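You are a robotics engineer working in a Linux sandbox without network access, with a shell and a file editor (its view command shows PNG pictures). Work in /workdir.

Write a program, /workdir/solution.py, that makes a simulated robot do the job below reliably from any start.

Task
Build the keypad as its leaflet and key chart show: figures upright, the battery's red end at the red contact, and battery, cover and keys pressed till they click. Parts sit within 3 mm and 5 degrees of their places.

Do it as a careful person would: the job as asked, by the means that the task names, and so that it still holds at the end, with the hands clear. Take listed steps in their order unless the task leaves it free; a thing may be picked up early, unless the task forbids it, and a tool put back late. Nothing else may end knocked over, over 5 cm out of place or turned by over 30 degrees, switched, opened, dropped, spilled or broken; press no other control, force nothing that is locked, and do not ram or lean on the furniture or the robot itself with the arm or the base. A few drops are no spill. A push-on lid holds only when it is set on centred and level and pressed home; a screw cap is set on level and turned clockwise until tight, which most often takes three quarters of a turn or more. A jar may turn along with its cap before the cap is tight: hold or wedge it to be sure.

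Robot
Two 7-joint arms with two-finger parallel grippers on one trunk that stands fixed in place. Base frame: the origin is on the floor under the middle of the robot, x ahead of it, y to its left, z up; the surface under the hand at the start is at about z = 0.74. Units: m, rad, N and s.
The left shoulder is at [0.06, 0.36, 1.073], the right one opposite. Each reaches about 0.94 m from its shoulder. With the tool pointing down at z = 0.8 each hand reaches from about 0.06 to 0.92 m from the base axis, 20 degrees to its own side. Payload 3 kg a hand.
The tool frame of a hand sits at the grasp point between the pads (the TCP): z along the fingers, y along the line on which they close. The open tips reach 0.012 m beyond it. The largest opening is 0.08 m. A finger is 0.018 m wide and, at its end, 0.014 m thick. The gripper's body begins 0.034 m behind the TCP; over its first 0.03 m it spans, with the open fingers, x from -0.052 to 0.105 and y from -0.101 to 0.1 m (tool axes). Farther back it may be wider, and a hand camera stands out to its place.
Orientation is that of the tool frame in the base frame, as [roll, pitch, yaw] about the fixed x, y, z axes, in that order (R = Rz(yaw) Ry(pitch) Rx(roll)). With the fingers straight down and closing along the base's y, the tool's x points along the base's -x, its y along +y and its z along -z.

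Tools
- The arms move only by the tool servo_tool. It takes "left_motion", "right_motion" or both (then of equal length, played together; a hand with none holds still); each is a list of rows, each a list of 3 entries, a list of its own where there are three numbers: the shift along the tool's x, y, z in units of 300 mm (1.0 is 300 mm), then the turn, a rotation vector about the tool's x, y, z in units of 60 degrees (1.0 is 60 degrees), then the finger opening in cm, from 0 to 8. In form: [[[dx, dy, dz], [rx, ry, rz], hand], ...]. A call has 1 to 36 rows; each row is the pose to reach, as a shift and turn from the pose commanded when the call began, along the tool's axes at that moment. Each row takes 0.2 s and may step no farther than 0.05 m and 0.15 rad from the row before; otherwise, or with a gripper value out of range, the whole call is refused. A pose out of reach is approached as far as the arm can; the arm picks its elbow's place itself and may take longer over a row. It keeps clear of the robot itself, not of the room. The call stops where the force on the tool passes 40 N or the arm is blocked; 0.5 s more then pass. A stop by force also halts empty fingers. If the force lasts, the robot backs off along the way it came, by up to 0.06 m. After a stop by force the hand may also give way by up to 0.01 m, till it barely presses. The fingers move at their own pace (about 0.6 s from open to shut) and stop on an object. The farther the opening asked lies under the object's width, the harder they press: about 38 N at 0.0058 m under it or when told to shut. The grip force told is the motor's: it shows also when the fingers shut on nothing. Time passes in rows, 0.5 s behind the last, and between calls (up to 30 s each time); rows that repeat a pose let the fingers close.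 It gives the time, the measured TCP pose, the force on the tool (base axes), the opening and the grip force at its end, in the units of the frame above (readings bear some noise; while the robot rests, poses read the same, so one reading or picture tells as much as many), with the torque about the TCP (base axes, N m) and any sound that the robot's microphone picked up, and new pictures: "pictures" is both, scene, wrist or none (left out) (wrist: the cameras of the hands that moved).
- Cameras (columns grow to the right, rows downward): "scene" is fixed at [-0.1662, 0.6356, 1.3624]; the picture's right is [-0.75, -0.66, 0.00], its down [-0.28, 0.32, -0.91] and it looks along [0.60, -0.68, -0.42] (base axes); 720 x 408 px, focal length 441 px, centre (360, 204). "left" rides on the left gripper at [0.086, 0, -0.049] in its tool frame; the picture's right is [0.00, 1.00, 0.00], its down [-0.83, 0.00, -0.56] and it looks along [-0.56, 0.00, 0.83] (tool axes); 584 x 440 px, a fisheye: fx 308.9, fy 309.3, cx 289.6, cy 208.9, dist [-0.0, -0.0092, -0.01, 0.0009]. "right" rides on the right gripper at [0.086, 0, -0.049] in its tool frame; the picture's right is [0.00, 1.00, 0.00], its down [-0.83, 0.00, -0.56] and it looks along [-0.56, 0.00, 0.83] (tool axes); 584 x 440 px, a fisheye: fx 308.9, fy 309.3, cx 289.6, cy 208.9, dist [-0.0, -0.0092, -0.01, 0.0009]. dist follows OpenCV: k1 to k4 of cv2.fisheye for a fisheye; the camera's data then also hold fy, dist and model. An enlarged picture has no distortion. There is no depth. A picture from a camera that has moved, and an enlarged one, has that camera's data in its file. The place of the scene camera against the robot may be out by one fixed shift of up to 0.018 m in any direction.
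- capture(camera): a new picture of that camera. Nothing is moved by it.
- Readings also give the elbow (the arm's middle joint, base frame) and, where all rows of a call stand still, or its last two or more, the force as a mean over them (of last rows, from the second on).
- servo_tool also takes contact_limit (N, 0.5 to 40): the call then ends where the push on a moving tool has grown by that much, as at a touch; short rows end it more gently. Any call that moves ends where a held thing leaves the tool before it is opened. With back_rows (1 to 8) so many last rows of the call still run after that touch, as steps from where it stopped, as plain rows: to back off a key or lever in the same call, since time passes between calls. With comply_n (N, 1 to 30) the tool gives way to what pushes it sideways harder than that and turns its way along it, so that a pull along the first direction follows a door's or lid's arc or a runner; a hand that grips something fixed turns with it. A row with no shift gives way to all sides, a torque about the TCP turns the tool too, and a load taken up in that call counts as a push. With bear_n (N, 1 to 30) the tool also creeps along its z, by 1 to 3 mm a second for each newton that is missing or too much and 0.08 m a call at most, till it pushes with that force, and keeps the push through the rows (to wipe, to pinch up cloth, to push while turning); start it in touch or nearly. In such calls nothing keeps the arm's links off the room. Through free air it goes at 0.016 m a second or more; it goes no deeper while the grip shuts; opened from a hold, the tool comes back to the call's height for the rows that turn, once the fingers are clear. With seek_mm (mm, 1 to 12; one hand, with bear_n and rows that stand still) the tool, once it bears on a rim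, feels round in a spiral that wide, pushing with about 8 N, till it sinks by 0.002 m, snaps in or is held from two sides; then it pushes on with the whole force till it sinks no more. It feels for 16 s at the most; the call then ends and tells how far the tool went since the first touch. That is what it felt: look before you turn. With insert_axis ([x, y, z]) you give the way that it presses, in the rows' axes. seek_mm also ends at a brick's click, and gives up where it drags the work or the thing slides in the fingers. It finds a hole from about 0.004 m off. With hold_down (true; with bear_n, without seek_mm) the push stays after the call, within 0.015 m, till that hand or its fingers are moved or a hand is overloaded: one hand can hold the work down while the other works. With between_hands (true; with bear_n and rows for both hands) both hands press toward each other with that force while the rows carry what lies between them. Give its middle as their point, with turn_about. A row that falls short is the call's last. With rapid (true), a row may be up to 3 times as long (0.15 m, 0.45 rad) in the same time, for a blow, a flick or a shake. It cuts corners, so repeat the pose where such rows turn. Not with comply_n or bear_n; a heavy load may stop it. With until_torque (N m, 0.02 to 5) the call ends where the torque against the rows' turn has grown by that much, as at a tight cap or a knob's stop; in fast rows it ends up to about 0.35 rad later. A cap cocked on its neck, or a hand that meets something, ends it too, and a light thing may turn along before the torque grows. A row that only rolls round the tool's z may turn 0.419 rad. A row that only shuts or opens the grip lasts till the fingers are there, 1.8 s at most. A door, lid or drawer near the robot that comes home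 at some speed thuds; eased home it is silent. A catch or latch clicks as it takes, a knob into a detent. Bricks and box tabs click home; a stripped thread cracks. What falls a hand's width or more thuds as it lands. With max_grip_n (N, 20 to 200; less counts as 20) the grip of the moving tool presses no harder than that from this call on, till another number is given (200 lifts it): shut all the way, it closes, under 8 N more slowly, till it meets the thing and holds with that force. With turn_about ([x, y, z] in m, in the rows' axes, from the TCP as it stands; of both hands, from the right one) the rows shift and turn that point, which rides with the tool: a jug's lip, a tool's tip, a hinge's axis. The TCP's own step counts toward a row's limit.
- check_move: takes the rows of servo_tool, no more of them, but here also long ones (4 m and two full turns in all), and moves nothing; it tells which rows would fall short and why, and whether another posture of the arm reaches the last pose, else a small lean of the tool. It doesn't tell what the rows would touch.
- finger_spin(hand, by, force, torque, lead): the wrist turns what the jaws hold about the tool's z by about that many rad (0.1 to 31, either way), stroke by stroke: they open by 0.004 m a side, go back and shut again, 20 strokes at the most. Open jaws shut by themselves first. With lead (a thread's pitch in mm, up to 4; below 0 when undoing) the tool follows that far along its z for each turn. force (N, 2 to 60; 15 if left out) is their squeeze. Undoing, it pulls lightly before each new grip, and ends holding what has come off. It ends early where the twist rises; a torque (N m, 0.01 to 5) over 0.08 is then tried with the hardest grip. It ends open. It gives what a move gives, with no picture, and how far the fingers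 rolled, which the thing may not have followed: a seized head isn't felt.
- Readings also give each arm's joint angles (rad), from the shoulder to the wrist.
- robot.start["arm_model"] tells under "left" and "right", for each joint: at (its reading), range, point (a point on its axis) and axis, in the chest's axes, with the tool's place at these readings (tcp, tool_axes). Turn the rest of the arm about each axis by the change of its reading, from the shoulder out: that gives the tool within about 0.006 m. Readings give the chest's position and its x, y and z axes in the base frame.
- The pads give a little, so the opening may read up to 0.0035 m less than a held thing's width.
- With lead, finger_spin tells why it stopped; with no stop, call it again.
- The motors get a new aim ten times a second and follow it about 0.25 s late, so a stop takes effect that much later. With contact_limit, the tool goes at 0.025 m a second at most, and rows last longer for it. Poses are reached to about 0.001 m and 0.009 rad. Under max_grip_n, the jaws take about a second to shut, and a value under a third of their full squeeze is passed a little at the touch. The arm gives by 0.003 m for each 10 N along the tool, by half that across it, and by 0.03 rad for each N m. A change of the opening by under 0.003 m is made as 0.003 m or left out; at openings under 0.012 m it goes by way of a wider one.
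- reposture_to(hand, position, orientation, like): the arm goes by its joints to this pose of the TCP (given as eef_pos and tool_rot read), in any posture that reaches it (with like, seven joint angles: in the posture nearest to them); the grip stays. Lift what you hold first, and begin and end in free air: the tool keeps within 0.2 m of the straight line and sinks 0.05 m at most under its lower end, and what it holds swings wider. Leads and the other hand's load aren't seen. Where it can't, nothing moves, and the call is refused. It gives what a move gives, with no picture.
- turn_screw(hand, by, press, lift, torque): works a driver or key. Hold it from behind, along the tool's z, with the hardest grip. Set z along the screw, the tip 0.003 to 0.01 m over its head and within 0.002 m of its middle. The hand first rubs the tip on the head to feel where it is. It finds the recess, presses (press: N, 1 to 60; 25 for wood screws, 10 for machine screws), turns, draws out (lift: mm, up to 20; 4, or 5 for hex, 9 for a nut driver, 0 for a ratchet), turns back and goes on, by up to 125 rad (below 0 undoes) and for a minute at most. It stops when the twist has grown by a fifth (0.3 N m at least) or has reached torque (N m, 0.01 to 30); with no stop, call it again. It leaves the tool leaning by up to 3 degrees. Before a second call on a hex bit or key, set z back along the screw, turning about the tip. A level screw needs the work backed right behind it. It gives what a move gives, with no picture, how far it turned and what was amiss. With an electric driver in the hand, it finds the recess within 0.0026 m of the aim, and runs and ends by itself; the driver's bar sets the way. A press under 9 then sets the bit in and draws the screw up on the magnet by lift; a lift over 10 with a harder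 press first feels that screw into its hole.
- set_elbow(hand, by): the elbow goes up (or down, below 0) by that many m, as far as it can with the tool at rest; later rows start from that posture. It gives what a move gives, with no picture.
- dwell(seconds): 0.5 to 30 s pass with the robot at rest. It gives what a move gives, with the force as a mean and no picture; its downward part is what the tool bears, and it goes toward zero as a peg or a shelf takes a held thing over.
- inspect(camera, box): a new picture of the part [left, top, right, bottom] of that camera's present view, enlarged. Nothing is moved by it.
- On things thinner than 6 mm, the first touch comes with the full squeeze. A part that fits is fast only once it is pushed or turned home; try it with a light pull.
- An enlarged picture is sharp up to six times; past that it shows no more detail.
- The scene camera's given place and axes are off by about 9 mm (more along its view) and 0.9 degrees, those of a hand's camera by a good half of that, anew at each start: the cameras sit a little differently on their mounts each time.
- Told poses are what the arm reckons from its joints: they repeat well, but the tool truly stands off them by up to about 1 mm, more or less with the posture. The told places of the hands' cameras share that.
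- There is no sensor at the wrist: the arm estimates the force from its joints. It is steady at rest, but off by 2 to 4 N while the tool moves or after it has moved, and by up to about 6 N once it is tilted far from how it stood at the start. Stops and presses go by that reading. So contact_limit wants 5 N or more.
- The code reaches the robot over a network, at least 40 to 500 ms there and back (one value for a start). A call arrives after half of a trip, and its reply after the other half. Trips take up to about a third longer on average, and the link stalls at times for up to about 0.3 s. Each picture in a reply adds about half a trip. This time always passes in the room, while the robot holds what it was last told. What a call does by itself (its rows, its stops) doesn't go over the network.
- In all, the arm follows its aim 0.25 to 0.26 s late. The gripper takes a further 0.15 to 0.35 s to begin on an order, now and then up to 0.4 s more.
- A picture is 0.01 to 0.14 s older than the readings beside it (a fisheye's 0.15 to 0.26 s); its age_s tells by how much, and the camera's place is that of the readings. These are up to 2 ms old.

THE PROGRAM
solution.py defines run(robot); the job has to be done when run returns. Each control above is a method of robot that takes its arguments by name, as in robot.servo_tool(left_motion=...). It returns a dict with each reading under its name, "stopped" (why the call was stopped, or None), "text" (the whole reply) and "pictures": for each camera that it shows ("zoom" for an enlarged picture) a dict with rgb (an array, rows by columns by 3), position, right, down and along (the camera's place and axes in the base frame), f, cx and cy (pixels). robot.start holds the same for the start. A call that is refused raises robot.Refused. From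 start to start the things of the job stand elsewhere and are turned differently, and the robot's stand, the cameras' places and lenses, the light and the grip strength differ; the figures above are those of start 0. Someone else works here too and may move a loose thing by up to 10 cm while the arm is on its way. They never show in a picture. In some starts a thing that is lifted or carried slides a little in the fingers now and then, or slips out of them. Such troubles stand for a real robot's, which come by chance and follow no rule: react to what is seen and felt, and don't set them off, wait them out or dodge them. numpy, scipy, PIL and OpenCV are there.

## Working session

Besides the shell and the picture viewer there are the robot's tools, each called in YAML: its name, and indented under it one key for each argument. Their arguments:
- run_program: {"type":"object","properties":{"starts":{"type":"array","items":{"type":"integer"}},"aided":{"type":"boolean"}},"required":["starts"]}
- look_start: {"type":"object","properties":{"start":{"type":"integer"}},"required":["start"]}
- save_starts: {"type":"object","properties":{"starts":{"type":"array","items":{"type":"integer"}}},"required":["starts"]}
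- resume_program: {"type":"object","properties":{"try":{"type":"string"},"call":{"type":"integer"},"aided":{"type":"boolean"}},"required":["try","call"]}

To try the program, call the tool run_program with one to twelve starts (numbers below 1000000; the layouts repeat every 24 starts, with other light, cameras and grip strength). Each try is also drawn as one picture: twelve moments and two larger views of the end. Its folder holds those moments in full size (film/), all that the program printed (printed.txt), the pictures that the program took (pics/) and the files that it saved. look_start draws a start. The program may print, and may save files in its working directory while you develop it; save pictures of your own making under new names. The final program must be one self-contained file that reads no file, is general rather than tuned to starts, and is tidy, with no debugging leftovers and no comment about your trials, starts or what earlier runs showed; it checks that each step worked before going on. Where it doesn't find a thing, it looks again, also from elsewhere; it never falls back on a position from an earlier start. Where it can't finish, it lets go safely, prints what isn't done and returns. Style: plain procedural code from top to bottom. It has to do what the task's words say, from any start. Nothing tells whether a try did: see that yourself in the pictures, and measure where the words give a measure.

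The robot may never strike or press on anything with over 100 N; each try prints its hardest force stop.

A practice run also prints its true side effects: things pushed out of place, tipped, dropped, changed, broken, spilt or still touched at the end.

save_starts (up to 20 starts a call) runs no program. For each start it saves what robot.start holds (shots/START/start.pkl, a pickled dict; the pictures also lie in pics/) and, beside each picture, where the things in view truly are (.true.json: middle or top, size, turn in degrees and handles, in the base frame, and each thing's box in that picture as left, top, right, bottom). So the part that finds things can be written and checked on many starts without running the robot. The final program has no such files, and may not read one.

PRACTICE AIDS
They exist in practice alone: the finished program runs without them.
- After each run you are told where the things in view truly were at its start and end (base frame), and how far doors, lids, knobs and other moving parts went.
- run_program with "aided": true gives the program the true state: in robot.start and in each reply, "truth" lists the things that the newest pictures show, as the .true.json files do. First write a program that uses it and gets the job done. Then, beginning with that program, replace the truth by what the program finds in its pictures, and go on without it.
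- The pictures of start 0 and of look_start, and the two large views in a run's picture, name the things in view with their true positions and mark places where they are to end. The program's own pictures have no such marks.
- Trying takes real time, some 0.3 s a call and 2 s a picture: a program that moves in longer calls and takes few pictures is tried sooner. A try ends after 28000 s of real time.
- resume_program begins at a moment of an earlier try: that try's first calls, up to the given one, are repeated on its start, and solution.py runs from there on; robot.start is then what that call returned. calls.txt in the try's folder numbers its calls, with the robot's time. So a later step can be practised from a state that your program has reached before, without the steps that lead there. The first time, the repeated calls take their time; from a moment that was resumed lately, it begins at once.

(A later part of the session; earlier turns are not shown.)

run_program:
  starts: [3,5,6,7]
  aided: true

```text
start 3: the program ran to its end; ended at 961 s after 564 calls; force stops 0; side effects: none; picture: runs/030_start3/film.png
truly, at the start (base frame, m): circuit board middle [0.816, 0.225, 0.77], turned -90.0 degrees; battery cell middle [0.826, 0.355, 0.756], turned 35.0 degrees; keypad cover middle [0.815, -0.115, 0.76], turned -90.0 degrees; seven key cap middle [0.583, 0.165, 0.756], turned -8.0 degrees; eight key cap middle [0.826, -0.035, 0.756], turned 123.0 degrees; nine key cap middle [0.753, -0.221, 0.756], turned 68.0 degrees; four key cap middle [0.583, -0.214, 0.756], turned 21.0 degrees; five key cap middle [0.73, 0.331, 0.756], turned 178.0 degrees; six key cap middle [0.671, -0.067, 0.756], turned -135.0 degrees; one key cap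 middle [0.682, 0.289, 0.756], turned 79.0 degrees; two key cap middle [0.588, 0.122, 0.756], turned 49.0 degrees; three key cap middle [0.584, 0.059, 0.756], turned 104.0 degrees; zero key cap middle [0.616, -0.097, 0.756], turned -163.0 degrees; clear key cap middle [0.82, 0.302, 0.756], turned -105.0 degrees; total key cap middle [0.866, 0.101, 0.756], turned -165.0 degrees; peg middle [0.62, -0.32, 0.746], turned 5.0 degrees
truly, at the end (base frame, m): circuit board middle [0.742, 0.054, 0.771], turned -90.0 degrees; battery cell middle [0.753, 0.054, 0.77], turned -90.0 degrees; keypad cover middle [0.74, 0.055, 0.79], turned -90.0 degrees; seven key cap middle [0.764, 0.082, 0.798], turned -90.0 degrees; eight key cap middle [0.764, 0.055, 0.798], turned -90.0 degrees; nine key cap middle [0.764, 0.028, 0.798], turned -90.0 degrees; four key cap middle [0.733, 0.082, 0.798], turned -90.0 degrees; five key cap middle [0.733, 0.055, 0.798], turned -90.0 degrees; six key cap middle [0.733, 0.028, 0.798], turned -90.0 degrees; one key cap middle [0.702, 0.082, 0.798], turned -92.0 degrees; two key cap middle [0.702, 0.055, 0.798], turned -90.0 degrees; three key cap middle [0.702, 0.028, 0.798], turned -90.0 degrees; zero key cap middle [0.671, 0.082, 0.798], turned -90.0 degrees; clear key cap middle [0.671, 0.055, 0.798], turned -90.0 degrees; total key cap middle [0.671, 0.028, 0.798], turned -91.0 degrees; peg middle [0.62, 0.42, 0.746], turned -6.0 degrees
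[ 331    629s]     SLID 4 [-2.11  0.63 -1.5 ] tilt 0 open 18.9 seen [-0.04  0.04  0.09]
The keypad is built.
built 16 real 754 views 109 {'dwell': (2, 1), 'servo': (449, 585), 'inspe': (109, 97), 'set_e': (4, 3)} swivel 45 cpu 56

start 5: the program ran to its end; ended at 968 s after 561 calls; force stops 0; side effects: none; picture: runs/030_start5/film.png
truly, at the start (base frame, m): circuit board middle [0.816, 0.125, 0.77], turned -90.0 degrees; battery cell middle [0.67, 0.13, 0.756], turned 101.0 degrees; keypad cover middle [0.834, -0.214, 0.76], turned -105.0 degrees; seven key cap middle [0.625, -0.092, 0.756], turned 20.0 degrees; eight key cap middle [0.596, -0.046, 0.756], turned 55.0 degrees; nine key cap middle [0.717, 0.037, 0.756], turned 116.0 degrees; four key cap middle [0.708, -0.185, 0.756], turned 135.0 degrees; five key cap middle [0.825, 0.237, 0.756], turned -103.0 degrees; six key cap middle [0.823, -0.335, 0.756], turned -98.0 degrees; one key cap middle [0.657, -0.131, 0.756], turned -169.0 degrees; two key cap middle [0.593, 0.099, 0.756], turned 46.0 degrees; three key cap middle [0.587, -0.33, 0.756], turned -29.0 degrees; zero key cap middle [0.866, -0.084, 0.756], turned 141.0 degrees; clear key cap middle [0.653, 0.253, 0.756], turned -23.0 degrees; total key cap middle [0.629, 0.069, 0.756], turned 95.0 degrees; peg middle [0.62, -0.42, 0.746], turned 5.0 degrees
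truly, at the end (base frame, m): circuit board middle [0.742, -0.045, 0.771], turned -90.0 degrees; battery cell middle [0.753, -0.045, 0.771], turned -90.0 degrees; keypad cover middle [0.74, -0.045, 0.79], turned -90.0 degrees; seven key cap middle [0.764, -0.018, 0.799], turned -90.0 degrees; eight key cap middle [0.764, -0.045, 0.798], turned -90.0 degrees; nine key cap middle [0.764, -0.072, 0.798], turned -90.0 degrees; four key cap middle [0.733, -0.018, 0.798], turned -90.0 degrees; five key cap middle [0.733, -0.045, 0.798], turned -90.0 degrees; six key cap middle [0.733, -0.072, 0.798], turned -90.0 degrees; one key cap middle [0.702, -0.018, 0.798], turned -87.0 degrees; two key cap middle [0.702, -0.045, 0.798], turned -90.0 degrees; three key cap middle [0.702, -0.072, 0.798], turned -90.0 degrees; zero key cap middle [0.671, -0.018, 0.798], turned -90.0 degrees; clear key cap middle [0.671, -0.045, 0.798], turned -90.0 degrees; total key cap middle [0.671, -0.072, 0.798], turned -89.0 degrees; peg middle [0.62, -0.42, 0.746], turned 5.0 degrees
[  98    212s]     SLID board [3.32 0.94 7.84] tilt 3 open 53.3 seen [0.01 1.27 4.63]
[ 105    220s]     SLID board [0.48 0.81 4.61] tilt 0 open 53.3 seen [0.   0.97 4.56]
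[ 377    696s]     SLID 6 [-0.62  0.28  2.69] tilt 1 open 16.9 seen [0.29 0.26 1.3 ]
[ 380    698s]     SLID 6 [-1.26 -0.19  2.71] tilt 1 open 16.9 seen [0.17 0.23 0.53]
[ 382    699s]     SLID 6 [-1.01  0.19  2.42] tilt 2 open 16.9 seen [-0.31  0.24  2.11]
The keypad is built.
built 16 real 760 views 110 {'dwell': (2, 2), 'servo': (447, 585), 'inspe': (110, 102), 'set_e': (2, 1)} swivel 59 cpu 62

start 6: the program ran to its end; ended at 932 s after 519 calls; force stops 0; side effects: none; picture: runs/030_start6/film.png
truly, at the start (base frame, m): circuit board middle [0.866, 0.325, 0.77], turned -90.0 degrees; battery cell middle [0.903, 0.427, 0.756], turned 145.0 degrees; keypad cover middle [0.863, -0.033, 0.76], turned -22.0 degrees; seven key cap middle [0.618, 0.372, 0.756], turned 133.0 degrees; eight key cap middle [0.617, 0.157, 0.756], turned -169.0 degrees; nine key cap middle [0.704, 0.058, 0.756], turned 101.0 degrees; four key cap middle [0.721, -0.06, 0.756], turned 164.0 degrees; five key cap middle [0.665, 0.271, 0.756], turned 90.0 degrees; six key cap middle [0.617, -0.119, 0.756], turned -15.0 degrees; one key cap middle [0.632, 0.331, 0.756], turned 5.0 degrees; two key cap middle [0.757, 0.412, 0.756], turned 101.0 degrees; three key cap middle [0.642, 0.022, 0.756], turned 148.0 degrees; zero key cap middle [0.618, 0.066, 0.756], turned -12.0 degrees; clear key cap middle [0.806, 0.4, 0.756], turned -149.0 degrees; total key cap middle [0.714, 0.34, 0.756], turned -45.0 degrees; peg middle [0.67, -0.22, 0.746], turned 5.0 degrees
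truly, at the end (base frame, m): circuit board middle [0.792, 0.154, 0.771], turned -90.0 degrees; battery cell middle [0.803, 0.154, 0.77], turned -89.0 degrees; keypad cover middle [0.79, 0.155, 0.79], turned -90.0 degrees; seven key cap middle [0.814, 0.182, 0.798], turned -90.0 degrees; eight key cap middle [0.814, 0.155, 0.798], turned -90.0 degrees; nine key cap middle [0.814, 0.128, 0.798], turned -91.0 degrees; four key cap middle [0.783, 0.182, 0.798], turned -90.0 degrees; five key cap middle [0.783, 0.155, 0.798], turned -90.0 degrees; six key cap middle [0.783, 0.128, 0.798], turned -91.0 degrees; one key cap middle [0.752, 0.182, 0.798], turned -89.0 degrees; two key cap middle [0.752, 0.155, 0.798], turned -90.0 degrees; three key cap middle [0.752, 0.128, 0.798], turned -90.0 degrees; zero key cap middle [0.721, 0.182, 0.798], turned -92.0 degrees; clear key cap middle [0.721, 0.155, 0.798], turned -90.0 degrees; total key cap middle [0.721, 0.128, 0.798], turned -90.0 degrees; peg middle [0.67, 0.52, 0.746], turned -6.0 degrees
The keypad is built.
built 16 real 716 views 102 {'dwell': (2, 1), 'servo': (409, 546), 'inspe': (102, 99), 'set_e': (6, 5)} swivel 58 cpu 54

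start 7: the program ran to its end; ended at 918 s after 547 calls; force stops 0; side effects: none; picture: runs/030_start7/film.png
truly, at the start (base frame, m): circuit board middle [0.816, 0.225, 0.77], turned -90.0 degrees; battery cell middle [0.899, 0.299, 0.756], turned -157.0 degrees; keypad cover middle [0.846, -0.146, 0.76], turned -14.0 degrees; seven key cap middle [0.569, 0.22, 0.756], turned 92.0 degrees; eight key cap middle [0.632, -0.258, 0.756], turned 82.0 degrees; nine key cap middle [0.745, -0.151, 0.756], turned -77.0 degrees; four key cap middle [0.602, 0.031, 0.756], turned -52.0 degrees; five key cap middle [0.628, 0.251, 0.756], turned -132.0 degrees; six key cap middle [0.612, -0.161, 0.756], turned -50.0 degrees; one key cap middle [0.919, 0.149, 0.756], turned -140.0 degrees; two key cap middle [0.66, 0.31, 0.756], turned -21.0 degrees; three key cap middle [0.683, -0.034, 0.756], turned 37.0 degrees; zero key cap middle [0.599, -0.214, 0.756], turned 53.0 degrees; clear key cap middle [0.57, 0.106, 0.756], turned -81.0 degrees; total key cap middle [0.675, 0.133, 0.756], turned 104.0 degrees; peg middle [0.62, 0.42, 0.746], turned -6.0 degrees
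truly, at the end (base frame, m): circuit board middle [0.742, 0.054, 0.771], turned -90.0 degrees; battery cell middle [0.753, 0.054, 0.771], turned -90.0 degrees; keypad cover middle [0.74, 0.055, 0.79], turned -90.0 degrees; seven key cap middle [0.764, 0.082, 0.798], turned -90.0 degrees; eight key cap middle [0.764, 0.055, 0.798], turned -89.0 degrees; nine key cap middle [0.764, 0.028, 0.798], turned -89.0 degrees; four key cap middle [0.734, 0.082, 0.799], turned -89.0 degrees; five key cap middle [0.733, 0.055, 0.798], turned -90.0 degrees; six key cap middle [0.733, 0.028, 0.798], turned -90.0 degrees; one key cap middle [0.702, 0.082, 0.798], turned -90.0 degrees; two key cap middle [0.702, 0.055, 0.798], turned -90.0 degrees; three key cap middle [0.702, 0.028, 0.798], turned -90.0 degrees; zero key cap middle [0.671, 0.082, 0.798], turned -90.0 degrees; clear key cap middle [0.671, 0.055, 0.798], turned -90.0 degrees; total key cap middle [0.671, 0.028, 0.798], turned -90.0 degrees; peg middle [0.62, 0.42, 0.746], turned -6.0 degrees
[ 155    320s]   !! cover is not where it was sc [0.15, 0.19] v44
The keypad is built.
built 16 real 714 views 115 {'dwell': (3, 2), 'servo': (423, 531), 'inspe': (115, 105), 'set_e': (6, 5)} swivel 94 cpu 60
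```

```bash
cd /workdir && grep -n "~" runs/030_start*/log.txt | cut -c1-220 | head -40; grep -n "\*" runs/030_start*/log.txt | grep -v snap | cut -c1-200 | head -30
```

```text
runs/030_start5/log.txt:31:[ 125    264s]    ~ servo_tool right swivel -7 [ 0.34  0.98  0.13  1.19 -0.13  0.99  2.05] [752. -46. 830.] dt 2
runs/030_start5/log.txt:39:[ 143    301s]     ~ servo_tool right swivel -57 [ 0.18  1.42  0.43  0.69 -0.84  0.81 -2.21] [865. -84. 768.] dt 1
runs/030_start5/log.txt:40:[ 144    302s]     ~ servo_tool right swivel -59 [ 0.19  1.44  0.43  0.67 -0.84  0.82 -2.22] [865. -84. 767.] dt 1
runs/030_start6/log.txt:45:[ 182    389s]    ~ servo_tool left swivel 58 [-0.62  1.22  1.03  1.49 -0.47  0.81 -1.29] [767. 184. 842.] dt 4
runs/030_start7/log.txt:28:[ 118    252s]    ~ servo_tool left swivel 55 [-0.03  1.43  0.34  0.62 -0.57  0.91 -2.46] [898. 299. 766.] dt 3
runs/030_start7/log.txt:37:[ 143    293s]     ~ servo_tool left swivel 81 [ 0.22  1.5   0.1   0.59 -0.89  0.51 -2.01] [916. 149. 768.] dt 3
runs/030_start7/log.txt:38:[ 144    294s]     ~ servo_tool left swivel 88 [ 0.23  1.51  0.1   0.57 -0.88  0.51 -2.  ] [916. 148. 767.] dt 1
runs/030_start7/log.txt:39:[ 145    295s]     ~ servo_tool left swivel 94 [ 0.23  1.52  0.1   0.56 -0.88  0.51 -2.01] [917. 148. 766.] dt 1
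runs/030_start7/log.txt:164:[ 519    877s]    ~ servo_tool right swivel -13 [ 0.57  1.13  0.2   0.93 -0.21  1.1   2.07] [676. 132. 826.] dt 5
runs/030_start7/log.txt:166:[ 521    878s]    ~ servo_tool right swivel -13 [ 0.58  1.14  0.2   0.9  -0.21  1.12  2.08] [675. 133. 826.] dt 1
runs/030_start7/log.txt:167:[ 522    879s]    ~ servo_tool right swivel -13 [ 0.57  1.13  0.2   0.93 -0.2   1.1   2.07] [675. 133. 827.] dt 1
runs/030_start7/log.txt:168:[ 523    880s]    ~ servo_tool right swivel -12 [ 0.57  1.14  0.2   0.9  -0.2   1.12  2.08] [675. 133. 826.] dt 1
runs/030_start7/log.txt:169:[ 524    883s]    ~ servo_tool right swivel -14 [ 0.59  1.25  0.18  0.83 -0.21  1.07  2.07] [676. 133. 772.] dt 3
runs/030_start7/log.txt:170:[ 525    884s]    ~ servo_tool right swivel -13 [ 0.58  1.25  0.18  0.85 -0.2   1.05  2.08] [675. 133. 771.] dt 1
runs/030_start7/log.txt:171:[ 526    885s]    ~ servo_tool right swivel -13 [ 0.58  1.25  0.18  0.85 -0.2   1.05  2.08] [675. 133. 771.] dt 1
runs/030_start7/log.txt:172:[ 527    887s]    ~ servo_tool right swivel -11 [ 0.58  1.11  0.19  0.93 -0.19  1.11  2.08] [675. 133. 836.] dt 2
runs/030_start6/log.txt:26:[ 110    249s]    * servo_tool 7 (left hand): the force on the tool changed by as much as w [] {'left': ([844.6, 152.5, 796.8], 53.4)}
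runs/030_start7/log.txt:65:[ 239    470s]    * servo_tool 7 (left hand): the force on the tool changed by as much as w [] {'left': ([762.8, 82.1, 813.9], 19.3)}
```

View /workdir/runs/030_start7/film.png

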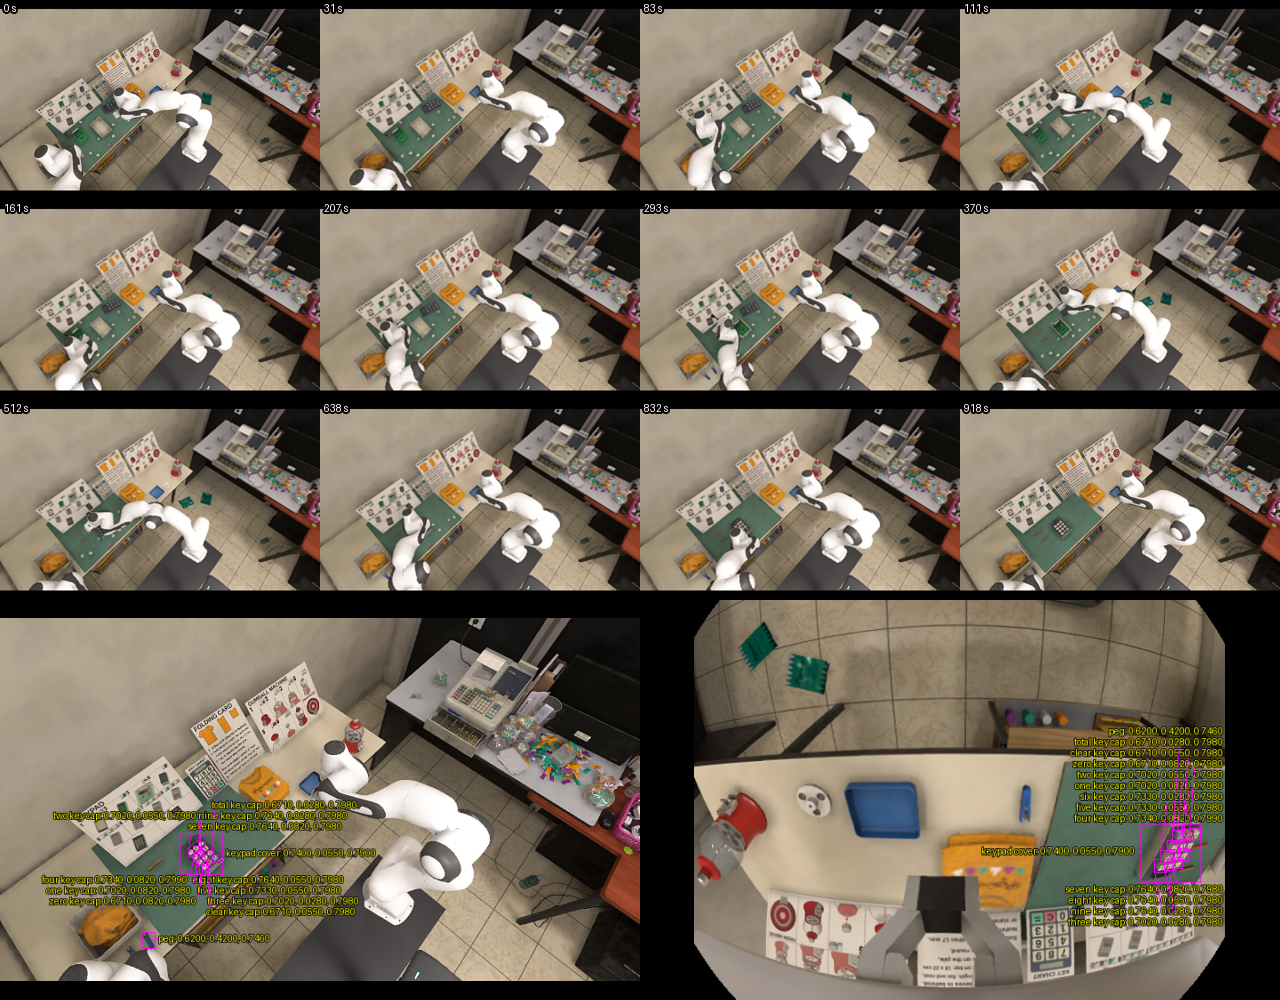

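run_program:
  starts: [32,33,34,35,36,38]
  aided: true

```text
start 32: the program ran to its end; ended at 886 s after 530 calls; force stops 0; side effects: none; picture: runs/031_start32/film.png
truly, at the start (base frame, m): circuit board middle [0.816, 0.275, 0.77], turned -90.0 degrees; battery cell middle [0.58, 0.171, 0.756], turned -29.0 degrees; keypad cover middle [0.819, -0.044, 0.76], turned -77.0 degrees; seven key cap middle [0.632, 0.24, 0.756], turned 94.0 degrees; eight key cap middle [0.603, -0.128, 0.756], turned 105.0 degrees; nine key cap middle [0.693, 0.191, 0.756], turned -61.0 degrees; four key cap middle [0.704, -0.136, 0.756], turned -175.0 degrees; five key cap middle [0.776, 0.193, 0.756], turned -91.0 degrees; six key cap middle [0.643, -0.153, 0.756], turned -152.0 degrees; one key cap middle [0.827, 0.197, 0.756], turned 47.0 degrees; two key cap middle [0.811, 0.376, 0.756], turned -88.0 degrees; three key cap middle [0.571, -0.08, 0.756], turned 55.0 degrees; zero key cap middle [0.807, -0.154, 0.756], turned -157.0 degrees; clear key cap middle [0.565, 0.256, 0.756], turned 26.0 degrees; total key cap middle [0.592, 0.319, 0.756], turned -33.0 degrees; peg middle [0.62, -0.27, 0.746], turned 5.0 degrees
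truly, at the end (base frame, m): circuit board middle [0.742, 0.105, 0.771], turned -90.0 degrees; battery cell middle [0.753, 0.105, 0.77], turned -90.0 degrees; keypad cover middle [0.74, 0.105, 0.79], turned -90.0 degrees; seven key cap middle [0.764, 0.132, 0.798], turned -89.0 degrees; eight key cap middle [0.764, 0.105, 0.798], turned -90.0 degrees; nine key cap middle [0.764, 0.078, 0.798], turned -90.0 degrees; four key cap middle [0.733, 0.132, 0.798], turned -89.0 degrees; five key cap middle [0.733, 0.105, 0.798], turned -90.0 degrees; six key cap middle [0.733, 0.078, 0.798], turned -90.0 degrees; one key cap middle [0.702, 0.132, 0.798], turned -90.0 degrees; two key cap middle [0.702, 0.105, 0.798], turned -89.0 degrees; three key cap middle [0.702, 0.078, 0.798], turned -90.0 degrees; zero key cap middle [0.671, 0.132, 0.798], turned -90.0 degrees; clear key cap middle [0.671, 0.105, 0.798], turned -89.0 degrees; total key cap middle [0.671, 0.078, 0.798], turned -90.0 degrees; peg middle [0.62, 0.47, 0.746], turned -6.0 degrees
[ 117    239s]  !! the fingers did not shut on battery sc [] v39
The keypad is built.
built 16 real 697 views 115 {'dwell': (3, 2), 'servo': (405, 520), 'inspe': (115, 105), 'set_e': (7, 5)} swivel 41 cpu 57

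start 33: the program ran to its end; ended at 889 s after 562 calls; force stops 0; side effects: none; picture: runs/031_start33/film.png
truly, at the start (base frame, m): circuit board middle [0.816, 0.325, 0.77], turned -90.0 degrees; battery cell middle [0.621, 0.262, 0.756], turned -154.0 degrees; keypad cover middle [0.792, -0.034, 0.76], turned 7.0 degrees; seven key cap middle [0.919, 0.261, 0.756], turned -178.0 degrees; eight key cap middle [0.681, 0.295, 0.756], turned -111.0 degrees; nine key cap middle [0.667, 0.067, 0.756], turned -6.0 degrees; four key cap middle [0.573, 0.02, 0.756], turned 43.0 degrees; five key cap middle [0.664, 0.412, 0.756], turned -96.0 degrees; six key cap middle [0.625, -0.044, 0.756], turned -34.0 degrees; one key cap middle [0.749, 0.409, 0.756], turned 157.0 degrees; two key cap middle [0.567, 0.353, 0.756], turned -111.0 degrees; three key cap middle [0.599, -0.151, 0.756], turned 12.0 degrees; zero key cap middle [0.572, -0.088, 0.756], turned -82.0 degrees; clear key cap middle [0.867, 0.451, 0.756], turned 48.0 degrees; total key cap middle [0.802, 0.232, 0.756], turned 151.0 degrees; peg middle [0.62, -0.22, 0.746], turned 5.0 degrees
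truly, at the end (base frame, m): circuit board middle [0.742, 0.155, 0.771], turned -90.0 degrees; battery cell middle [0.753, 0.155, 0.77], turned -90.0 degrees; keypad cover middle [0.74, 0.155, 0.79], turned -90.0 degrees; seven key cap middle [0.764, 0.182, 0.798], turned -90.0 degrees; eight key cap middle [0.764, 0.155, 0.798], turned -90.0 degrees; nine key cap middle [0.764, 0.128, 0.798], turned -92.0 degrees; four key cap middle [0.733, 0.182, 0.799], turned -90.0 degrees; five key cap middle [0.733, 0.155, 0.798], turned -90.0 degrees; six key cap middle [0.733, 0.128, 0.798], turned -90.0 degrees; one key cap middle [0.702, 0.182, 0.799], turned -88.0 degrees; two key cap middle [0.702, 0.155, 0.798], turned -90.0 degrees; three key cap middle [0.702, 0.128, 0.798], turned -90.0 degrees; zero key cap middle [0.671, 0.182, 0.798], turned -90.0 degrees; clear key cap middle [0.671, 0.155, 0.798], turned -89.0 degrees; total key cap middle [0.671, 0.128, 0.798], turned -90.0 degrees; blue scrap tray middle [0.63, -0.46, 0.751], turned -90.0 degrees
[ 114    226s]   !! battery is not where it was sc [0.01, 0.01] v40
The keypad is built.
built 16 real 747 views 123 {'dwell': (3, 2), 'servo': (428, 550), 'inspe': (123, 112), 'set_e': (8, 6)} swivel 46 cpu 66

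start 34: the program ran to its end; ended at 1203 s after 582 calls; force stops 0; side effects: none; picture: runs/031_start34/film.png
truly, at the start (base frame, m): circuit board middle [0.816, 0.225, 0.77], turned -90.0 degrees; battery cell middle [0.909, 0.133, 0.756], turned -90.0 degrees; keypad cover middle [0.815, -0.115, 0.76], turned -90.0 degrees; seven key cap middle [0.9, 0.293, 0.756], turned 93.0 degrees; eight key cap middle [0.574, -0.052, 0.756], turned -146.0 degrees; nine key cap middle [0.624, -0.027, 0.756], turned 45.0 degrees; four key cap middle [0.634, -0.131, 0.756], turned -127.0 degrees; five key cap middle [0.748, 0.314, 0.756], turned 20.0 degrees; six key cap middle [0.659, -0.223, 0.756], turned 113.0 degrees; one key cap middle [0.712, 0.249, 0.756], turned 176.0 degrees; two key cap middle [0.611, 0.085, 0.756], turned -96.0 degrees; three key cap middle [0.835, -0.192, 0.756], turned 122.0 degrees; zero key cap middle [0.571, -0.171, 0.756], turned 6.0 degrees; clear key cap middle [0.568, 0.097, 0.756], turned -74.0 degrees; total key cap middle [0.594, 0.041, 0.756], turned -88.0 degrees; peg middle [0.62, -0.32, 0.746], turned 5.0 degrees
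truly, at the end (base frame, m): circuit board middle [0.742, 0.054, 0.771], turned -90.0 degrees; battery cell middle [0.753, 0.054, 0.771], turned -90.0 degrees; keypad cover middle [0.741, 0.055, 0.79], turned -90.0 degrees; seven key cap middle [0.765, 0.082, 0.798], turned -90.0 degrees; eight key cap middle [0.765, 0.055, 0.798], turned -90.0 degrees; nine key cap middle [0.765, 0.028, 0.798], turned -90.0 degrees; four key cap middle [0.734, 0.082, 0.798], turned -90.0 degrees; five key cap middle [0.734, 0.055, 0.798], turned -89.0 degrees; six key cap middle [0.734, 0.028, 0.798], turned -91.0 degrees; one key cap middle [0.703, 0.082, 0.798], turned -90.0 degrees; two key cap middle [0.703, 0.055, 0.798], turned -90.0 degrees; three key cap middle [0.703, 0.028, 0.798], turned -90.0 degrees; zero key cap middle [0.672, 0.082, 0.798], turned -91.0 degrees; clear key cap middle [0.672, 0.055, 0.798], turned -90.0 degrees; total key cap middle [0.672, 0.028, 0.798], turned -90.0 degrees; peg middle [0.62, 0.42, 0.746], turned -6.0 degrees
The keypad is built.
built 16 real 896 views 113 {'dwell': (2, 2), 'servo': (463, 706), 'inspe': (113, 132), 'set_e': (4, 5)} swivel 60 cpu 49

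start 35: the program ran to its end; ended at 1124 s after 572 calls; force stops 0; side effects: none; picture: runs/031_start35/film.png
truly, at the start (base frame, m): circuit board middle [0.816, 0.225, 0.77], turned -90.0 degrees; battery cell middle [0.748, 0.136, 0.756], turned -165.0 degrees; keypad cover middle [0.823, -0.161, 0.76], turned -105.0 degrees; seven key cap middle [0.576, 0.088, 0.756], turned 89.0 degrees; eight key cap middle [0.832, -0.025, 0.756], turned -138.0 degrees; nine key cap middle [0.887, -0.05, 0.756], turned -9.0 degrees; four key cap middle [0.585, -0.23, 0.756], turned -49.0 degrees; five key cap middle [0.628, 0.156, 0.756], turned 98.0 degrees; six key cap middle [0.689, -0.077, 0.756], turned 116.0 degrees; one key cap middle [0.568, 0.244, 0.756], turned -131.0 degrees; two key cap middle [0.81, 0.152, 0.756], turned -79.0 degrees; three key cap middle [0.618, 0.08, 0.756], turned -151.0 degrees; zero key cap middle [0.628, -0.225, 0.756], turned -93.0 degrees; clear key cap middle [0.633, 0.197, 0.756], turned 124.0 degrees; total key cap middle [0.576, 0.129, 0.756], turned 167.0 degrees; peg middle [0.62, -0.32, 0.746], turned 5.0 degrees
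truly, at the end (base frame, m): circuit board middle [0.742, 0.054, 0.771], turned -90.0 degrees; battery cell middle [0.753, 0.054, 0.77], turned -90.0 degrees; keypad cover middle [0.741, 0.055, 0.79], turned -90.0 degrees; seven key cap middle [0.765, 0.082, 0.799], turned -90.0 degrees; eight key cap middle [0.765, 0.055, 0.798], turned -88.0 degrees; nine key cap middle [0.765, 0.028, 0.798], turned -90.0 degrees; four key cap middle [0.734, 0.082, 0.798], turned -91.0 degrees; five key cap middle [0.734, 0.055, 0.798], turned -92.0 degrees; six key cap middle [0.734, 0.028, 0.798], turned -90.0 degrees; one key cap middle [0.703, 0.082, 0.798], turned -90.0 degrees; two key cap middle [0.703, 0.055, 0.798], turned -89.0 degrees; three key cap middle [0.703, 0.028, 0.798], turned -90.0 degrees; zero key cap middle [0.672, 0.082, 0.798], turned -90.0 degrees; clear key cap middle [0.672, 0.055, 0.798], turned -90.0 degrees; total key cap middle [0.672, 0.028, 0.798], turned -90.0 degrees; peg middle [0.62, 0.42, 0.746], turned -6.0 degrees
The keypad is built.
built 16 real 847 views 111 {'dwell': (2, 1), 'servo': (448, 653), 'inspe': (111, 118), 'set_e': (11, 10)} swivel 92 cpu 58

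start 36: the program ran to its end; ended at 962 s after 585 calls; force stops 0; side effects: none; picture: runs/031_start36/film.png
truly, at the start (base frame, m): circuit board middle [0.816, 0.175, 0.77], turned -90.0 degrees; battery cell middle [0.712, 0.259, 0.756], turned -142.0 degrees; keypad cover middle [0.815, -0.165, 0.76], turned -90.0 degrees; seven key cap middle [0.823, 0.264, 0.756], turned -59.0 degrees; eight key cap middle [0.753, -0.076, 0.756], turned -142.0 degrees; nine key cap middle [0.605, 0.034, 0.756], turned 155.0 degrees; four key cap middle [0.8, -0.26, 0.756], turned -48.0 degrees; five key cap middle [0.913, 0.168, 0.756], turned 89.0 degrees; six key cap middle [0.57, -0.142, 0.756], turned -159.0 degrees; one key cap middle [0.607, -0.091, 0.756], turned -168.0 degrees; two key cap middle [0.608, 0.139, 0.756], turned -160.0 degrees; three key cap middle [0.89, -0.062, 0.756], turned -129.0 degrees; zero key cap middle [0.635, -0.135, 0.756], turned -88.0 degrees; clear key cap middle [0.713, 0.142, 0.756], turned 152.0 degrees; total key cap middle [0.589, 0.085, 0.756], turned -30.0 degrees; peg middle [0.62, -0.37, 0.746], turned 5.0 degrees
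truly, at the end (base frame, m): circuit board middle [0.741, 0.005, 0.771], turned -90.0 degrees; battery cell middle [0.753, 0.005, 0.77], turned -90.0 degrees; keypad cover middle [0.74, 0.005, 0.79], turned -90.0 degrees; seven key cap middle [0.764, 0.032, 0.798], turned -90.0 degrees; eight key cap middle [0.764, 0.005, 0.798], turned -90.0 degrees; nine key cap middle [0.764, -0.022, 0.798], turned -89.0 degrees; four key cap middle [0.733, 0.032, 0.798], turned -90.0 degrees; five key cap middle [0.733, 0.005, 0.798], turned -89.0 degrees; six key cap middle [0.733, -0.022, 0.798], turned -90.0 degrees; one key cap middle [0.702, 0.032, 0.798], turned -90.0 degrees; two key cap middle [0.702, 0.005, 0.798], turned -90.0 degrees; three key cap middle [0.702, -0.022, 0.798], turned -90.0 degrees; zero key cap middle [0.671, 0.032, 0.798], turned -90.0 degrees; clear key cap middle [0.671, 0.005, 0.798], turned -90.0 degrees; total key cap middle [0.671, -0.022, 0.798], turned -89.0 degrees; peg middle [0.62, 0.435, 0.746], turned 8.0 degrees
[  97    224s]     SLID board [-0.23 -2.6  -1.49] tilt 0 open 53.5 seen [-1.    0.31  2.03]
[ 286    533s]     SLID 9 [ 0.02  0.26 -0.67] tilt 4 open 19.2 seen [-0.45  0.13 -0.26]
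[ 290    536s]     SLID 9 [-0.66  0.43 -0.92] tilt 4 open 19.2 seen [-0.32  0.04 -0.64]
[ 561    931s]     SLID = [-0.2  -0.09  1.19] tilt 11 open 17.5 seen [-0.17 -0.1  -0.33]
The keypad is built.
built 16 real 744 views 112 {'dwell': (2, 1), 'servo': (467, 573), 'inspe': (112, 108), 'set_e': (4, 3)} swivel 85 cpu 56

start 38: the program ran to its end; ended at 1002 s after 557 calls; force stops 0; side effects: none; picture: runs/031_start38/film.png
truly, at the start (base frame, m): circuit board middle [0.816, 0.125, 0.77], turned -90.0 degrees; battery cell middle [0.597, 0.14, 0.756], turned 93.0 degrees; keypad cover middle [0.796, -0.23, 0.76], turned -10.0 degrees; seven key cap middle [0.706, -0.125, 0.756], turned -76.0 degrees; eight key cap middle [0.888, -0.268, 0.756], turned -121.0 degrees; nine key cap middle [0.607, -0.185, 0.756], turned 3.0 degrees; four key cap middle [0.665, -0.197, 0.756], turned -179.0 degrees; five key cap middle [0.606, 0.264, 0.756], turned 30.0 degrees; six key cap middle [0.574, -0.144, 0.756], turned 156.0 degrees; one key cap middle [0.7, 0.068, 0.756], turned -114.0 degrees; two key cap middle [0.747, 0.22, 0.756], turned 30.0 degrees; three key cap middle [0.903, -0.136, 0.756], turned -46.0 degrees; zero key cap middle [0.65, -0.144, 0.756], turned -138.0 degrees; clear key cap middle [0.642, 0.144, 0.756], turned -172.0 degrees; total key cap middle [0.64, 0.063, 0.756], turned -62.0 degrees; peg middle [0.62, -0.42, 0.746], turned 5.0 degrees
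truly, at the end (base frame, m): circuit board middle [0.741, -0.045, 0.771], turned -90.0 degrees; battery cell middle [0.752, -0.045, 0.77], turned -90.0 degrees; keypad cover middle [0.74, -0.045, 0.79], turned -90.0 degrees; seven key cap middle [0.764, -0.018, 0.798], turned -90.0 degrees; eight key cap middle [0.764, -0.045, 0.798], turned -90.0 degrees; nine key cap middle [0.764, -0.072, 0.798], turned -90.0 degrees; four key cap middle [0.733, -0.018, 0.798], turned -90.0 degrees; five key cap middle [0.733, -0.045, 0.798], turned -90.0 degrees; six key cap middle [0.734, -0.072, 0.799], turned -90.0 degrees; one key cap middle [0.702, -0.018, 0.798], turned -90.0 degrees; two key cap middle [0.702, -0.045, 0.798], turned -90.0 degrees; three key cap middle [0.702, -0.072, 0.798], turned -89.0 degrees; zero key cap middle [0.671, -0.018, 0.798], turned -90.0 degrees; clear key cap middle [0.671, -0.045, 0.798], turned -91.0 degrees; total key cap middle [0.671, -0.072, 0.798], turned -90.0 degrees; peg middle [0.62, -0.42, 0.746], turned 5.0 degrees
[ 280    536s]   !! 5 is not where it was sc [0.07, 0.08] v66
The keypad is built.
built 16 real 786 views 117 {'dwell': (3, 3), 'servo': (430, 593), 'inspe': (117, 119), 'set_e': (7, 8)} swivel 52 cpu 55
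```

run_program:
  starts: [40,42,43,45,46,47]
  aided: true

```text
start 40: the program ran to its end; ended at 1066 s after 598 calls; force stops 0; side effects: none; picture: runs/032_start40/film.png
truly, at the start (base frame, m): circuit board middle [0.816, 0.325, 0.77], turned -90.0 degrees; battery cell middle [0.749, 0.39, 0.756], turned 137.0 degrees; keypad cover middle [0.815, -0.015, 0.76], turned -90.0 degrees; seven key cap middle [0.633, 0.296, 0.756], turned 14.0 degrees; eight key cap middle [0.624, -0.064, 0.756], turned 177.0 degrees; nine key cap middle [0.581, -0.098, 0.756], turned -5.0 degrees; four key cap middle [0.904, 0.096, 0.756], turned 143.0 degrees; five key cap middle [0.685, 0.341, 0.756], turned -121.0 degrees; six key cap middle [0.692, 0.017, 0.756], turned -28.0 degrees; one key cap middle [0.582, 0.281, 0.756], turned -109.0 degrees; two key cap middle [0.6, 0.425, 0.756], turned 75.0 degrees; three key cap middle [0.579, 0.054, 0.756], turned 122.0 degrees; zero key cap middle [0.805, -0.129, 0.756], turned 74.0 degrees; clear key cap middle [0.748, 0.251, 0.756], turned -11.0 degrees; total key cap middle [0.704, 0.254, 0.756], turned 132.0 degrees; peg middle [0.62, 0.52, 0.746], turned -6.0 degrees
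truly, at the end (base frame, m): circuit board middle [0.742, 0.154, 0.771], turned -90.0 degrees; battery cell middle [0.753, 0.154, 0.77], turned -90.0 degrees; keypad cover middle [0.74, 0.155, 0.79], turned -90.0 degrees; seven key cap middle [0.764, 0.182, 0.798], turned -90.0 degrees; eight key cap middle [0.764, 0.155, 0.798], turned -90.0 degrees; nine key cap middle [0.764, 0.128, 0.798], turned -90.0 degrees; four key cap middle [0.733, 0.182, 0.798], turned -90.0 degrees; five key cap middle [0.733, 0.155, 0.798], turned -90.0 degrees; six key cap middle [0.733, 0.128, 0.798], turned -90.0 degrees; one key cap middle [0.702, 0.181, 0.798], turned -90.0 degrees; two key cap middle [0.702, 0.154, 0.798], turned -90.0 degrees; three key cap middle [0.702, 0.127, 0.798], turned -90.0 degrees; zero key cap middle [0.671, 0.181, 0.798], turned -92.0 degrees; clear key cap middle [0.671, 0.154, 0.798], turned -90.0 degrees; total key cap middle [0.671, 0.127, 0.798], turned -90.0 degrees; blue scrap tray middle [0.63, -0.46, 0.751], turned -90.0 degrees
[ 198    419s]  !! the fingers did not shut on 7 sc [] v50
The keypad is built.
built 16 real 811 views 123 {'dwell': (3, 2), 'servo': (468, 618), 'inspe': (123, 123), 'set_e': (4, 3)} swivel 122 cpu 60

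start 42: the program ran to its end; ended at 1119 s after 615 calls; force stops 0; side effects: none; picture: runs/032_start42/film.png
truly, at the start (base frame, m): circuit board middle [0.816, 0.225, 0.77], turned -90.0 degrees; battery cell middle [0.866, 0.1, 0.756], turned -1.0 degrees; keypad cover middle [0.848, -0.157, 0.76], turned 5.0 degrees; seven key cap middle [0.787, 0.138, 0.756], turned 97.0 degrees; eight key cap middle [0.783, -0.039, 0.756], turned -65.0 degrees; nine key cap middle [0.683, -0.023, 0.756], turned 86.0 degrees; four key cap middle [0.709, -0.156, 0.756], turned -22.0 degrees; five key cap middle [0.913, 0.301, 0.756], turned 69.0 degrees; six key cap middle [0.575, -0.084, 0.756], turned -39.0 degrees; one key cap middle [0.599, 0.196, 0.756], turned -84.0 degrees; two key cap middle [0.595, 0.037, 0.756], turned -147.0 degrees; three key cap middle [0.877, 0.056, 0.756], turned 131.0 degrees; zero key cap middle [0.623, -0.052, 0.756], turned 162.0 degrees; clear key cap middle [0.625, 0.091, 0.756], turned 63.0 degrees; total key cap middle [0.704, 0.359, 0.756], turned -129.0 degrees; peg middle [0.62, -0.32, 0.746], turned 5.0 degrees
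truly, at the end (base frame, m): circuit board middle [0.742, 0.054, 0.771], turned -90.0 degrees; battery cell middle [0.753, 0.054, 0.77], turned -90.0 degrees; keypad cover middle [0.741, 0.055, 0.79], turned -90.0 degrees; seven key cap middle [0.765, 0.082, 0.798], turned -90.0 degrees; eight key cap middle [0.765, 0.055, 0.798], turned -90.0 degrees; nine key cap middle [0.765, 0.028, 0.798], turned -90.0 degrees; four key cap middle [0.734, 0.082, 0.798], turned -90.0 degrees; five key cap middle [0.734, 0.055, 0.798], turned -88.0 degrees; six key cap middle [0.734, 0.028, 0.798], turned -89.0 degrees; one key cap middle [0.703, 0.082, 0.798], turned -90.0 degrees; two key cap middle [0.703, 0.055, 0.798], turned -90.0 degrees; three key cap middle [0.703, 0.028, 0.798], turned -90.0 degrees; zero key cap middle [0.672, 0.082, 0.798], turned -90.0 degrees; clear key cap middle [0.672, 0.055, 0.798], turned -90.0 degrees; total key cap middle [0.672, 0.028, 0.798], turned -89.0 degrees; peg middle [0.62, 0.42, 0.746], turned -6.0 degrees
[ 206    439s]     SLID cover [-0.78  0.65  5.45] tilt 1 open 38.1 seen [0.79 1.96 2.64]
[ 213    446s]     SLID cover [-1.95  1.03  6.12] tilt 2 open 38.1 seen [-1.67  3.25  1.07]
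[ 217    450s]     SLID cover [-2.39  1.01  9.11] tilt 4 open 38.1 seen [-1.36  1.63  3.18]
[ 221    453s]     SLID cover [0.07 0.98 4.45] tilt 0 open 38.1 seen [ 0.17  1.5  -0.52]
[ 221    453s]  !! cover has slid too far in the fingers sc [] v51
The keypad is built.
built 16 real 884 views 121 {'dwell': (3, 3), 'servo': (486, 682), 'inspe': (121, 118), 'set_e': (5, 4)} swivel 122 cpu 69

start 43: the program ran to its end; ended at 2169 s after 773 calls; force stops 0; side effects: none; picture: runs/032_start43/film.png
truly, at the start (base frame, m): circuit board middle [0.816, 0.275, 0.77], turned -90.0 degrees; battery cell middle [0.9, 0.209, 0.756], turned 178.0 degrees; keypad cover middle [0.815, -0.065, 0.76], turned -90.0 degrees; seven key cap middle [0.838, 0.409, 0.756], turned 31.0 degrees; eight key cap middle [0.61, 0.248, 0.756], turned 137.0 degrees; nine key cap middle [0.894, 0.081, 0.756], turned -68.0 degrees; four key cap middle [0.572, -0.191, 0.756], turned 40.0 degrees; five key cap middle [0.574, 0.375, 0.756], turned -161.0 degrees; six key cap middle [0.834, -0.141, 0.756], turned -174.0 degrees; one key cap middle [0.695, 0.214, 0.756], turned -14.0 degrees; two key cap middle [0.592, 0.297, 0.756], turned 65.0 degrees; three key cap middle [0.736, -0.149, 0.756], turned -113.0 degrees; zero key cap middle [0.59, -0.129, 0.756], turned -134.0 degrees; clear key cap middle [0.71, 0.266, 0.756], turned -163.0 degrees; total key cap middle [0.607, 0.156, 0.756], turned -16.0 degrees; peg middle [0.62, -0.27, 0.746], turned 5.0 degrees
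truly, at the end (base frame, m): circuit board middle [0.741, 0.105, 0.771], turned -90.0 degrees; battery cell middle [0.752, 0.105, 0.77], turned -89.0 degrees; keypad cover middle [0.74, 0.105, 0.79], turned -90.0 degrees; seven key cap middle [0.764, 0.132, 0.798], turned -91.0 degrees; eight key cap middle [0.764, 0.105, 0.798], turned -90.0 degrees; nine key cap middle [0.771, 0.109, 0.769], turned -110.0 degrees; four key cap middle [0.572, -0.191, 0.756], turned 40.0 degrees; five key cap middle [0.574, 0.375, 0.756], turned -161.0 degrees; six key cap middle [0.834, -0.141, 0.756], turned -174.0 degrees; one key cap middle [0.695, 0.214, 0.756], turned -14.0 degrees; two key cap middle [0.592, 0.297, 0.756], turned 65.0 degrees; three key cap middle [0.736, -0.149, 0.756], turned -113.0 degrees; zero key cap middle [0.59, -0.129, 0.756], turned -134.0 degrees; clear key cap middle [0.71, 0.266, 0.756], turned -163.0 degrees; total key cap middle [0.607, 0.156, 0.756], turned -16.0 degrees; peg middle [0.62, 0.535, 0.746], turned 8.0 degrees
stopped by hook
[ 167    400s]   !! 9 slipped out of the left hand sc [] v44
[ 333    826s]  !! the fingers did not shut on 8 sc [] v95
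[ 441   1128s] !! 9 has not been found sc [] v134
[ 536   1434s] !! 9 has not been found sc [] v171
[ 599   1622s] !! 9 has not been found sc [] v198
[ 677   1864s] !! 9 has not been found sc [] v230
[ 773   2168s] !! 9 has not been found sc [] v271
built 6 real 1703 views 272 {'dwell': (7, 9), 'servo': (478, 949), 'inspe': (272, 264), 'set_e': (16, 15)} swivel 61 cpu 462

start 45: the program ran to its end; ended at 944 s after 522 calls; force stops 0; side effects: none; picture: runs/032_start45/film.png
truly, at the start (base frame, m): circuit board middle [0.816, 0.175, 0.77], turned -90.0 degrees; battery cell middle [0.816, 0.29, 0.756], turned -41.0 degrees; keypad cover middle [0.815, -0.165, 0.76], turned -90.0 degrees; seven key cap middle [0.877, 0.252, 0.756], turned -153.0 degrees; eight key cap middle [0.62, -0.109, 0.756], turned -39.0 degrees; nine key cap middle [0.615, -0.297, 0.756], turned 85.0 degrees; four key cap middle [0.765, -0.25, 0.756], turned -70.0 degrees; five key cap middle [0.616, 0.042, 0.756], turned -120.0 degrees; six key cap middle [0.655, -0.223, 0.756], turned 175.0 degrees; one key cap middle [0.632, 0.319, 0.756], turned 177.0 degrees; two key cap middle [0.73, -0.077, 0.756], turned -40.0 degrees; three key cap middle [0.615, -0.181, 0.756], turned 41.0 degrees; zero key cap middle [0.576, 0.051, 0.756], turned 139.0 degrees; clear key cap middle [0.611, 0.117, 0.756], turned 130.0 degrees; total key cap middle [0.889, 0.104, 0.756], turned -162.0 degrees; peg middle [0.62, 0.37, 0.746], turned -6.0 degrees
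truly, at the end (base frame, m): circuit board middle [0.742, 0.005, 0.771], turned -90.0 degrees; battery cell middle [0.753, 0.005, 0.771], turned -89.0 degrees; keypad cover middle [0.74, 0.005, 0.79], turned -90.0 degrees; seven key cap middle [0.764, 0.032, 0.798], turned -90.0 degrees; eight key cap middle [0.764, 0.005, 0.798], turned -91.0 degrees; nine key cap middle [0.764, -0.022, 0.798], turned -91.0 degrees; four key cap middle [0.733, 0.032, 0.798], turned -92.0 degrees; five key cap middle [0.733, 0.005, 0.798], turned -90.0 degrees; six key cap middle [0.733, -0.022, 0.798], turned -91.0 degrees; one key cap middle [0.702, 0.032, 0.798], turned -91.0 degrees; two key cap middle [0.702, 0.005, 0.798], turned -90.0 degrees; three key cap middle [0.702, -0.022, 0.798], turned -90.0 degrees; zero key cap middle [0.671, 0.032, 0.798], turned -91.0 degrees; clear key cap middle [0.671, 0.005, 0.798], turned -90.0 degrees; total key cap middle [0.671, -0.022, 0.798], turned -90.0 degrees; peg middle [0.62, 0.435, 0.746], turned 8.0 degrees
The keypad is built.
built 16 real 727 views 103 {'dwell': (2, 2), 'servo': (414, 558), 'inspe': (103, 106), 'set_e': (3, 3)} swivel 45 cpu 52

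start 46: the program ran to its end; ended at 819 s after 517 calls; force stops 0; side effects: none; picture: runs/032_start46/film.png
truly, at the start (base frame, m): circuit board middle [0.816, 0.225, 0.77], turned -90.0 degrees; battery cell middle [0.638, 0.177, 0.756], turned 152.0 degrees; keypad cover middle [0.815, -0.115, 0.76], turned -90.0 degrees; seven key cap middle [0.879, 0.321, 0.756], turned -5.0 degrees; eight key cap middle [0.639, -0.061, 0.756], turned 23.0 degrees; nine key cap middle [0.572, -0.2, 0.756], turned 160.0 degrees; four key cap middle [0.57, -0.138, 0.756], turned -45.0 degrees; five key cap middle [0.609, 0.294, 0.756], turned -103.0 degrees; six key cap middle [0.813, -0.212, 0.756], turned -176.0 degrees; one key cap middle [0.593, -0.018, 0.756], turned -43.0 degrees; two key cap middle [0.586, 0.05, 0.756], turned 24.0 degrees; three key cap middle [0.762, -0.206, 0.756], turned -31.0 degrees; zero key cap middle [0.598, -0.24, 0.756], turned 110.0 degrees; clear key cap middle [0.632, 0.247, 0.756], turned 136.0 degrees; total key cap middle [0.567, 0.312, 0.756], turned 111.0 degrees; peg middle [0.62, 0.42, 0.746], turned -6.0 degrees
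truly, at the end (base frame, m): circuit board middle [0.742, 0.054, 0.771], turned -90.0 degrees; battery cell middle [0.753, 0.054, 0.77], turned -90.0 degrees; keypad cover middle [0.74, 0.055, 0.79], turned -90.0 degrees; seven key cap middle [0.764, 0.082, 0.798], turned -89.0 degrees; eight key cap middle [0.764, 0.055, 0.798], turned -90.0 degrees; nine key cap middle [0.764, 0.028, 0.798], turned -90.0 degrees; four key cap middle [0.733, 0.082, 0.798], turned -90.0 degrees; five key cap middle [0.733, 0.055, 0.798], turned -90.0 degrees; six key cap middle [0.733, 0.028, 0.798], turned -89.0 degrees; one key cap middle [0.702, 0.082, 0.798], turned -91.0 degrees; two key cap middle [0.702, 0.055, 0.798], turned -90.0 degrees; three key cap middle [0.702, 0.028, 0.798], turned -91.0 degrees; zero key cap middle [0.671, 0.082, 0.798], turned -90.0 degrees; clear key cap middle [0.671, 0.055, 0.798], turned -89.0 degrees; total key cap middle [0.671, 0.028, 0.798], turned -87.0 degrees; peg middle [0.62, 0.42, 0.746], turned -6.0 degrees
The keypad is built.
built 16 real 662 views 100 {'dwell': (2, 2), 'servo': (411, 507), 'inspe': (100, 91), 'set_e': (4, 3)} swivel 52 cpu 50

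start 47: the program ran to its end; ended at 824 s after 492 calls; force stops 0; side effects: none; picture: runs/032_start47/film.png
truly, at the start (base frame, m): circuit board middle [0.816, 0.325, 0.77], turned -90.0 degrees; battery cell middle [0.593, 0.398, 0.756], turned 136.0 degrees; keypad cover middle [0.815, -0.015, 0.76], turned -90.0 degrees; seven key cap middle [0.586, 0.47, 0.756], turned 149.0 degrees; eight key cap middle [0.577, -0.022, 0.756], turned 17.0 degrees; nine key cap middle [0.686, 0.239, 0.756], turned -44.0 degrees; four key cap middle [0.623, 0.103, 0.756], turned 5.0 degrees; five key cap middle [0.57, 0.223, 0.756], turned 38.0 degrees; six key cap middle [0.734, 0.079, 0.756], turned -1.0 degrees; one key cap middle [0.583, 0.174, 0.756], turned -40.0 degrees; two key cap middle [0.644, 0.352, 0.756], turned -162.0 degrees; three key cap middle [0.635, 0.066, 0.756], turned 39.0 degrees; zero key cap middle [0.804, -0.119, 0.756], turned -87.0 degrees; clear key cap middle [0.599, 0.265, 0.756], turned 33.0 degrees; total key cap middle [0.606, 0.341, 0.756], turned -172.0 degrees; peg middle [0.62, 0.52, 0.746], turned -6.0 degrees
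truly, at the end (base frame, m): circuit board middle [0.741, 0.155, 0.771], turned -90.0 degrees; battery cell middle [0.753, 0.155, 0.77], turned -90.0 degrees; keypad cover middle [0.74, 0.155, 0.79], turned -90.0 degrees; seven key cap middle [0.764, 0.182, 0.798], turned -90.0 degrees; eight key cap middle [0.764, 0.155, 0.798], turned -91.0 degrees; nine key cap middle [0.764, 0.128, 0.798], turned -89.0 degrees; four key cap middle [0.733, 0.182, 0.798], turned -89.0 degrees; five key cap middle [0.733, 0.155, 0.798], turned -90.0 degrees; six key cap middle [0.733, 0.128, 0.799], turned -90.0 degrees; one key cap middle [0.702, 0.182, 0.798], turned -91.0 degrees; two key cap middle [0.702, 0.155, 0.798], turned -89.0 degrees; three key cap middle [0.702, 0.128, 0.798], turned -90.0 degrees; zero key cap middle [0.671, 0.182, 0.798], turned -90.0 degrees; clear key cap middle [0.671, 0.155, 0.798], turned -90.0 degrees; total key cap middle [0.671, 0.128, 0.798], turned -90.0 degrees; peg middle [0.62, 0.52, 0.746], turned -6.0 degrees
The keypad is built.
built 16 real 667 views 101 {'dwell': (2, 2), 'servo': (385, 506), 'inspe': (101, 101), 'set_e': (4, 3)} swivel 35 cpu 48
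```

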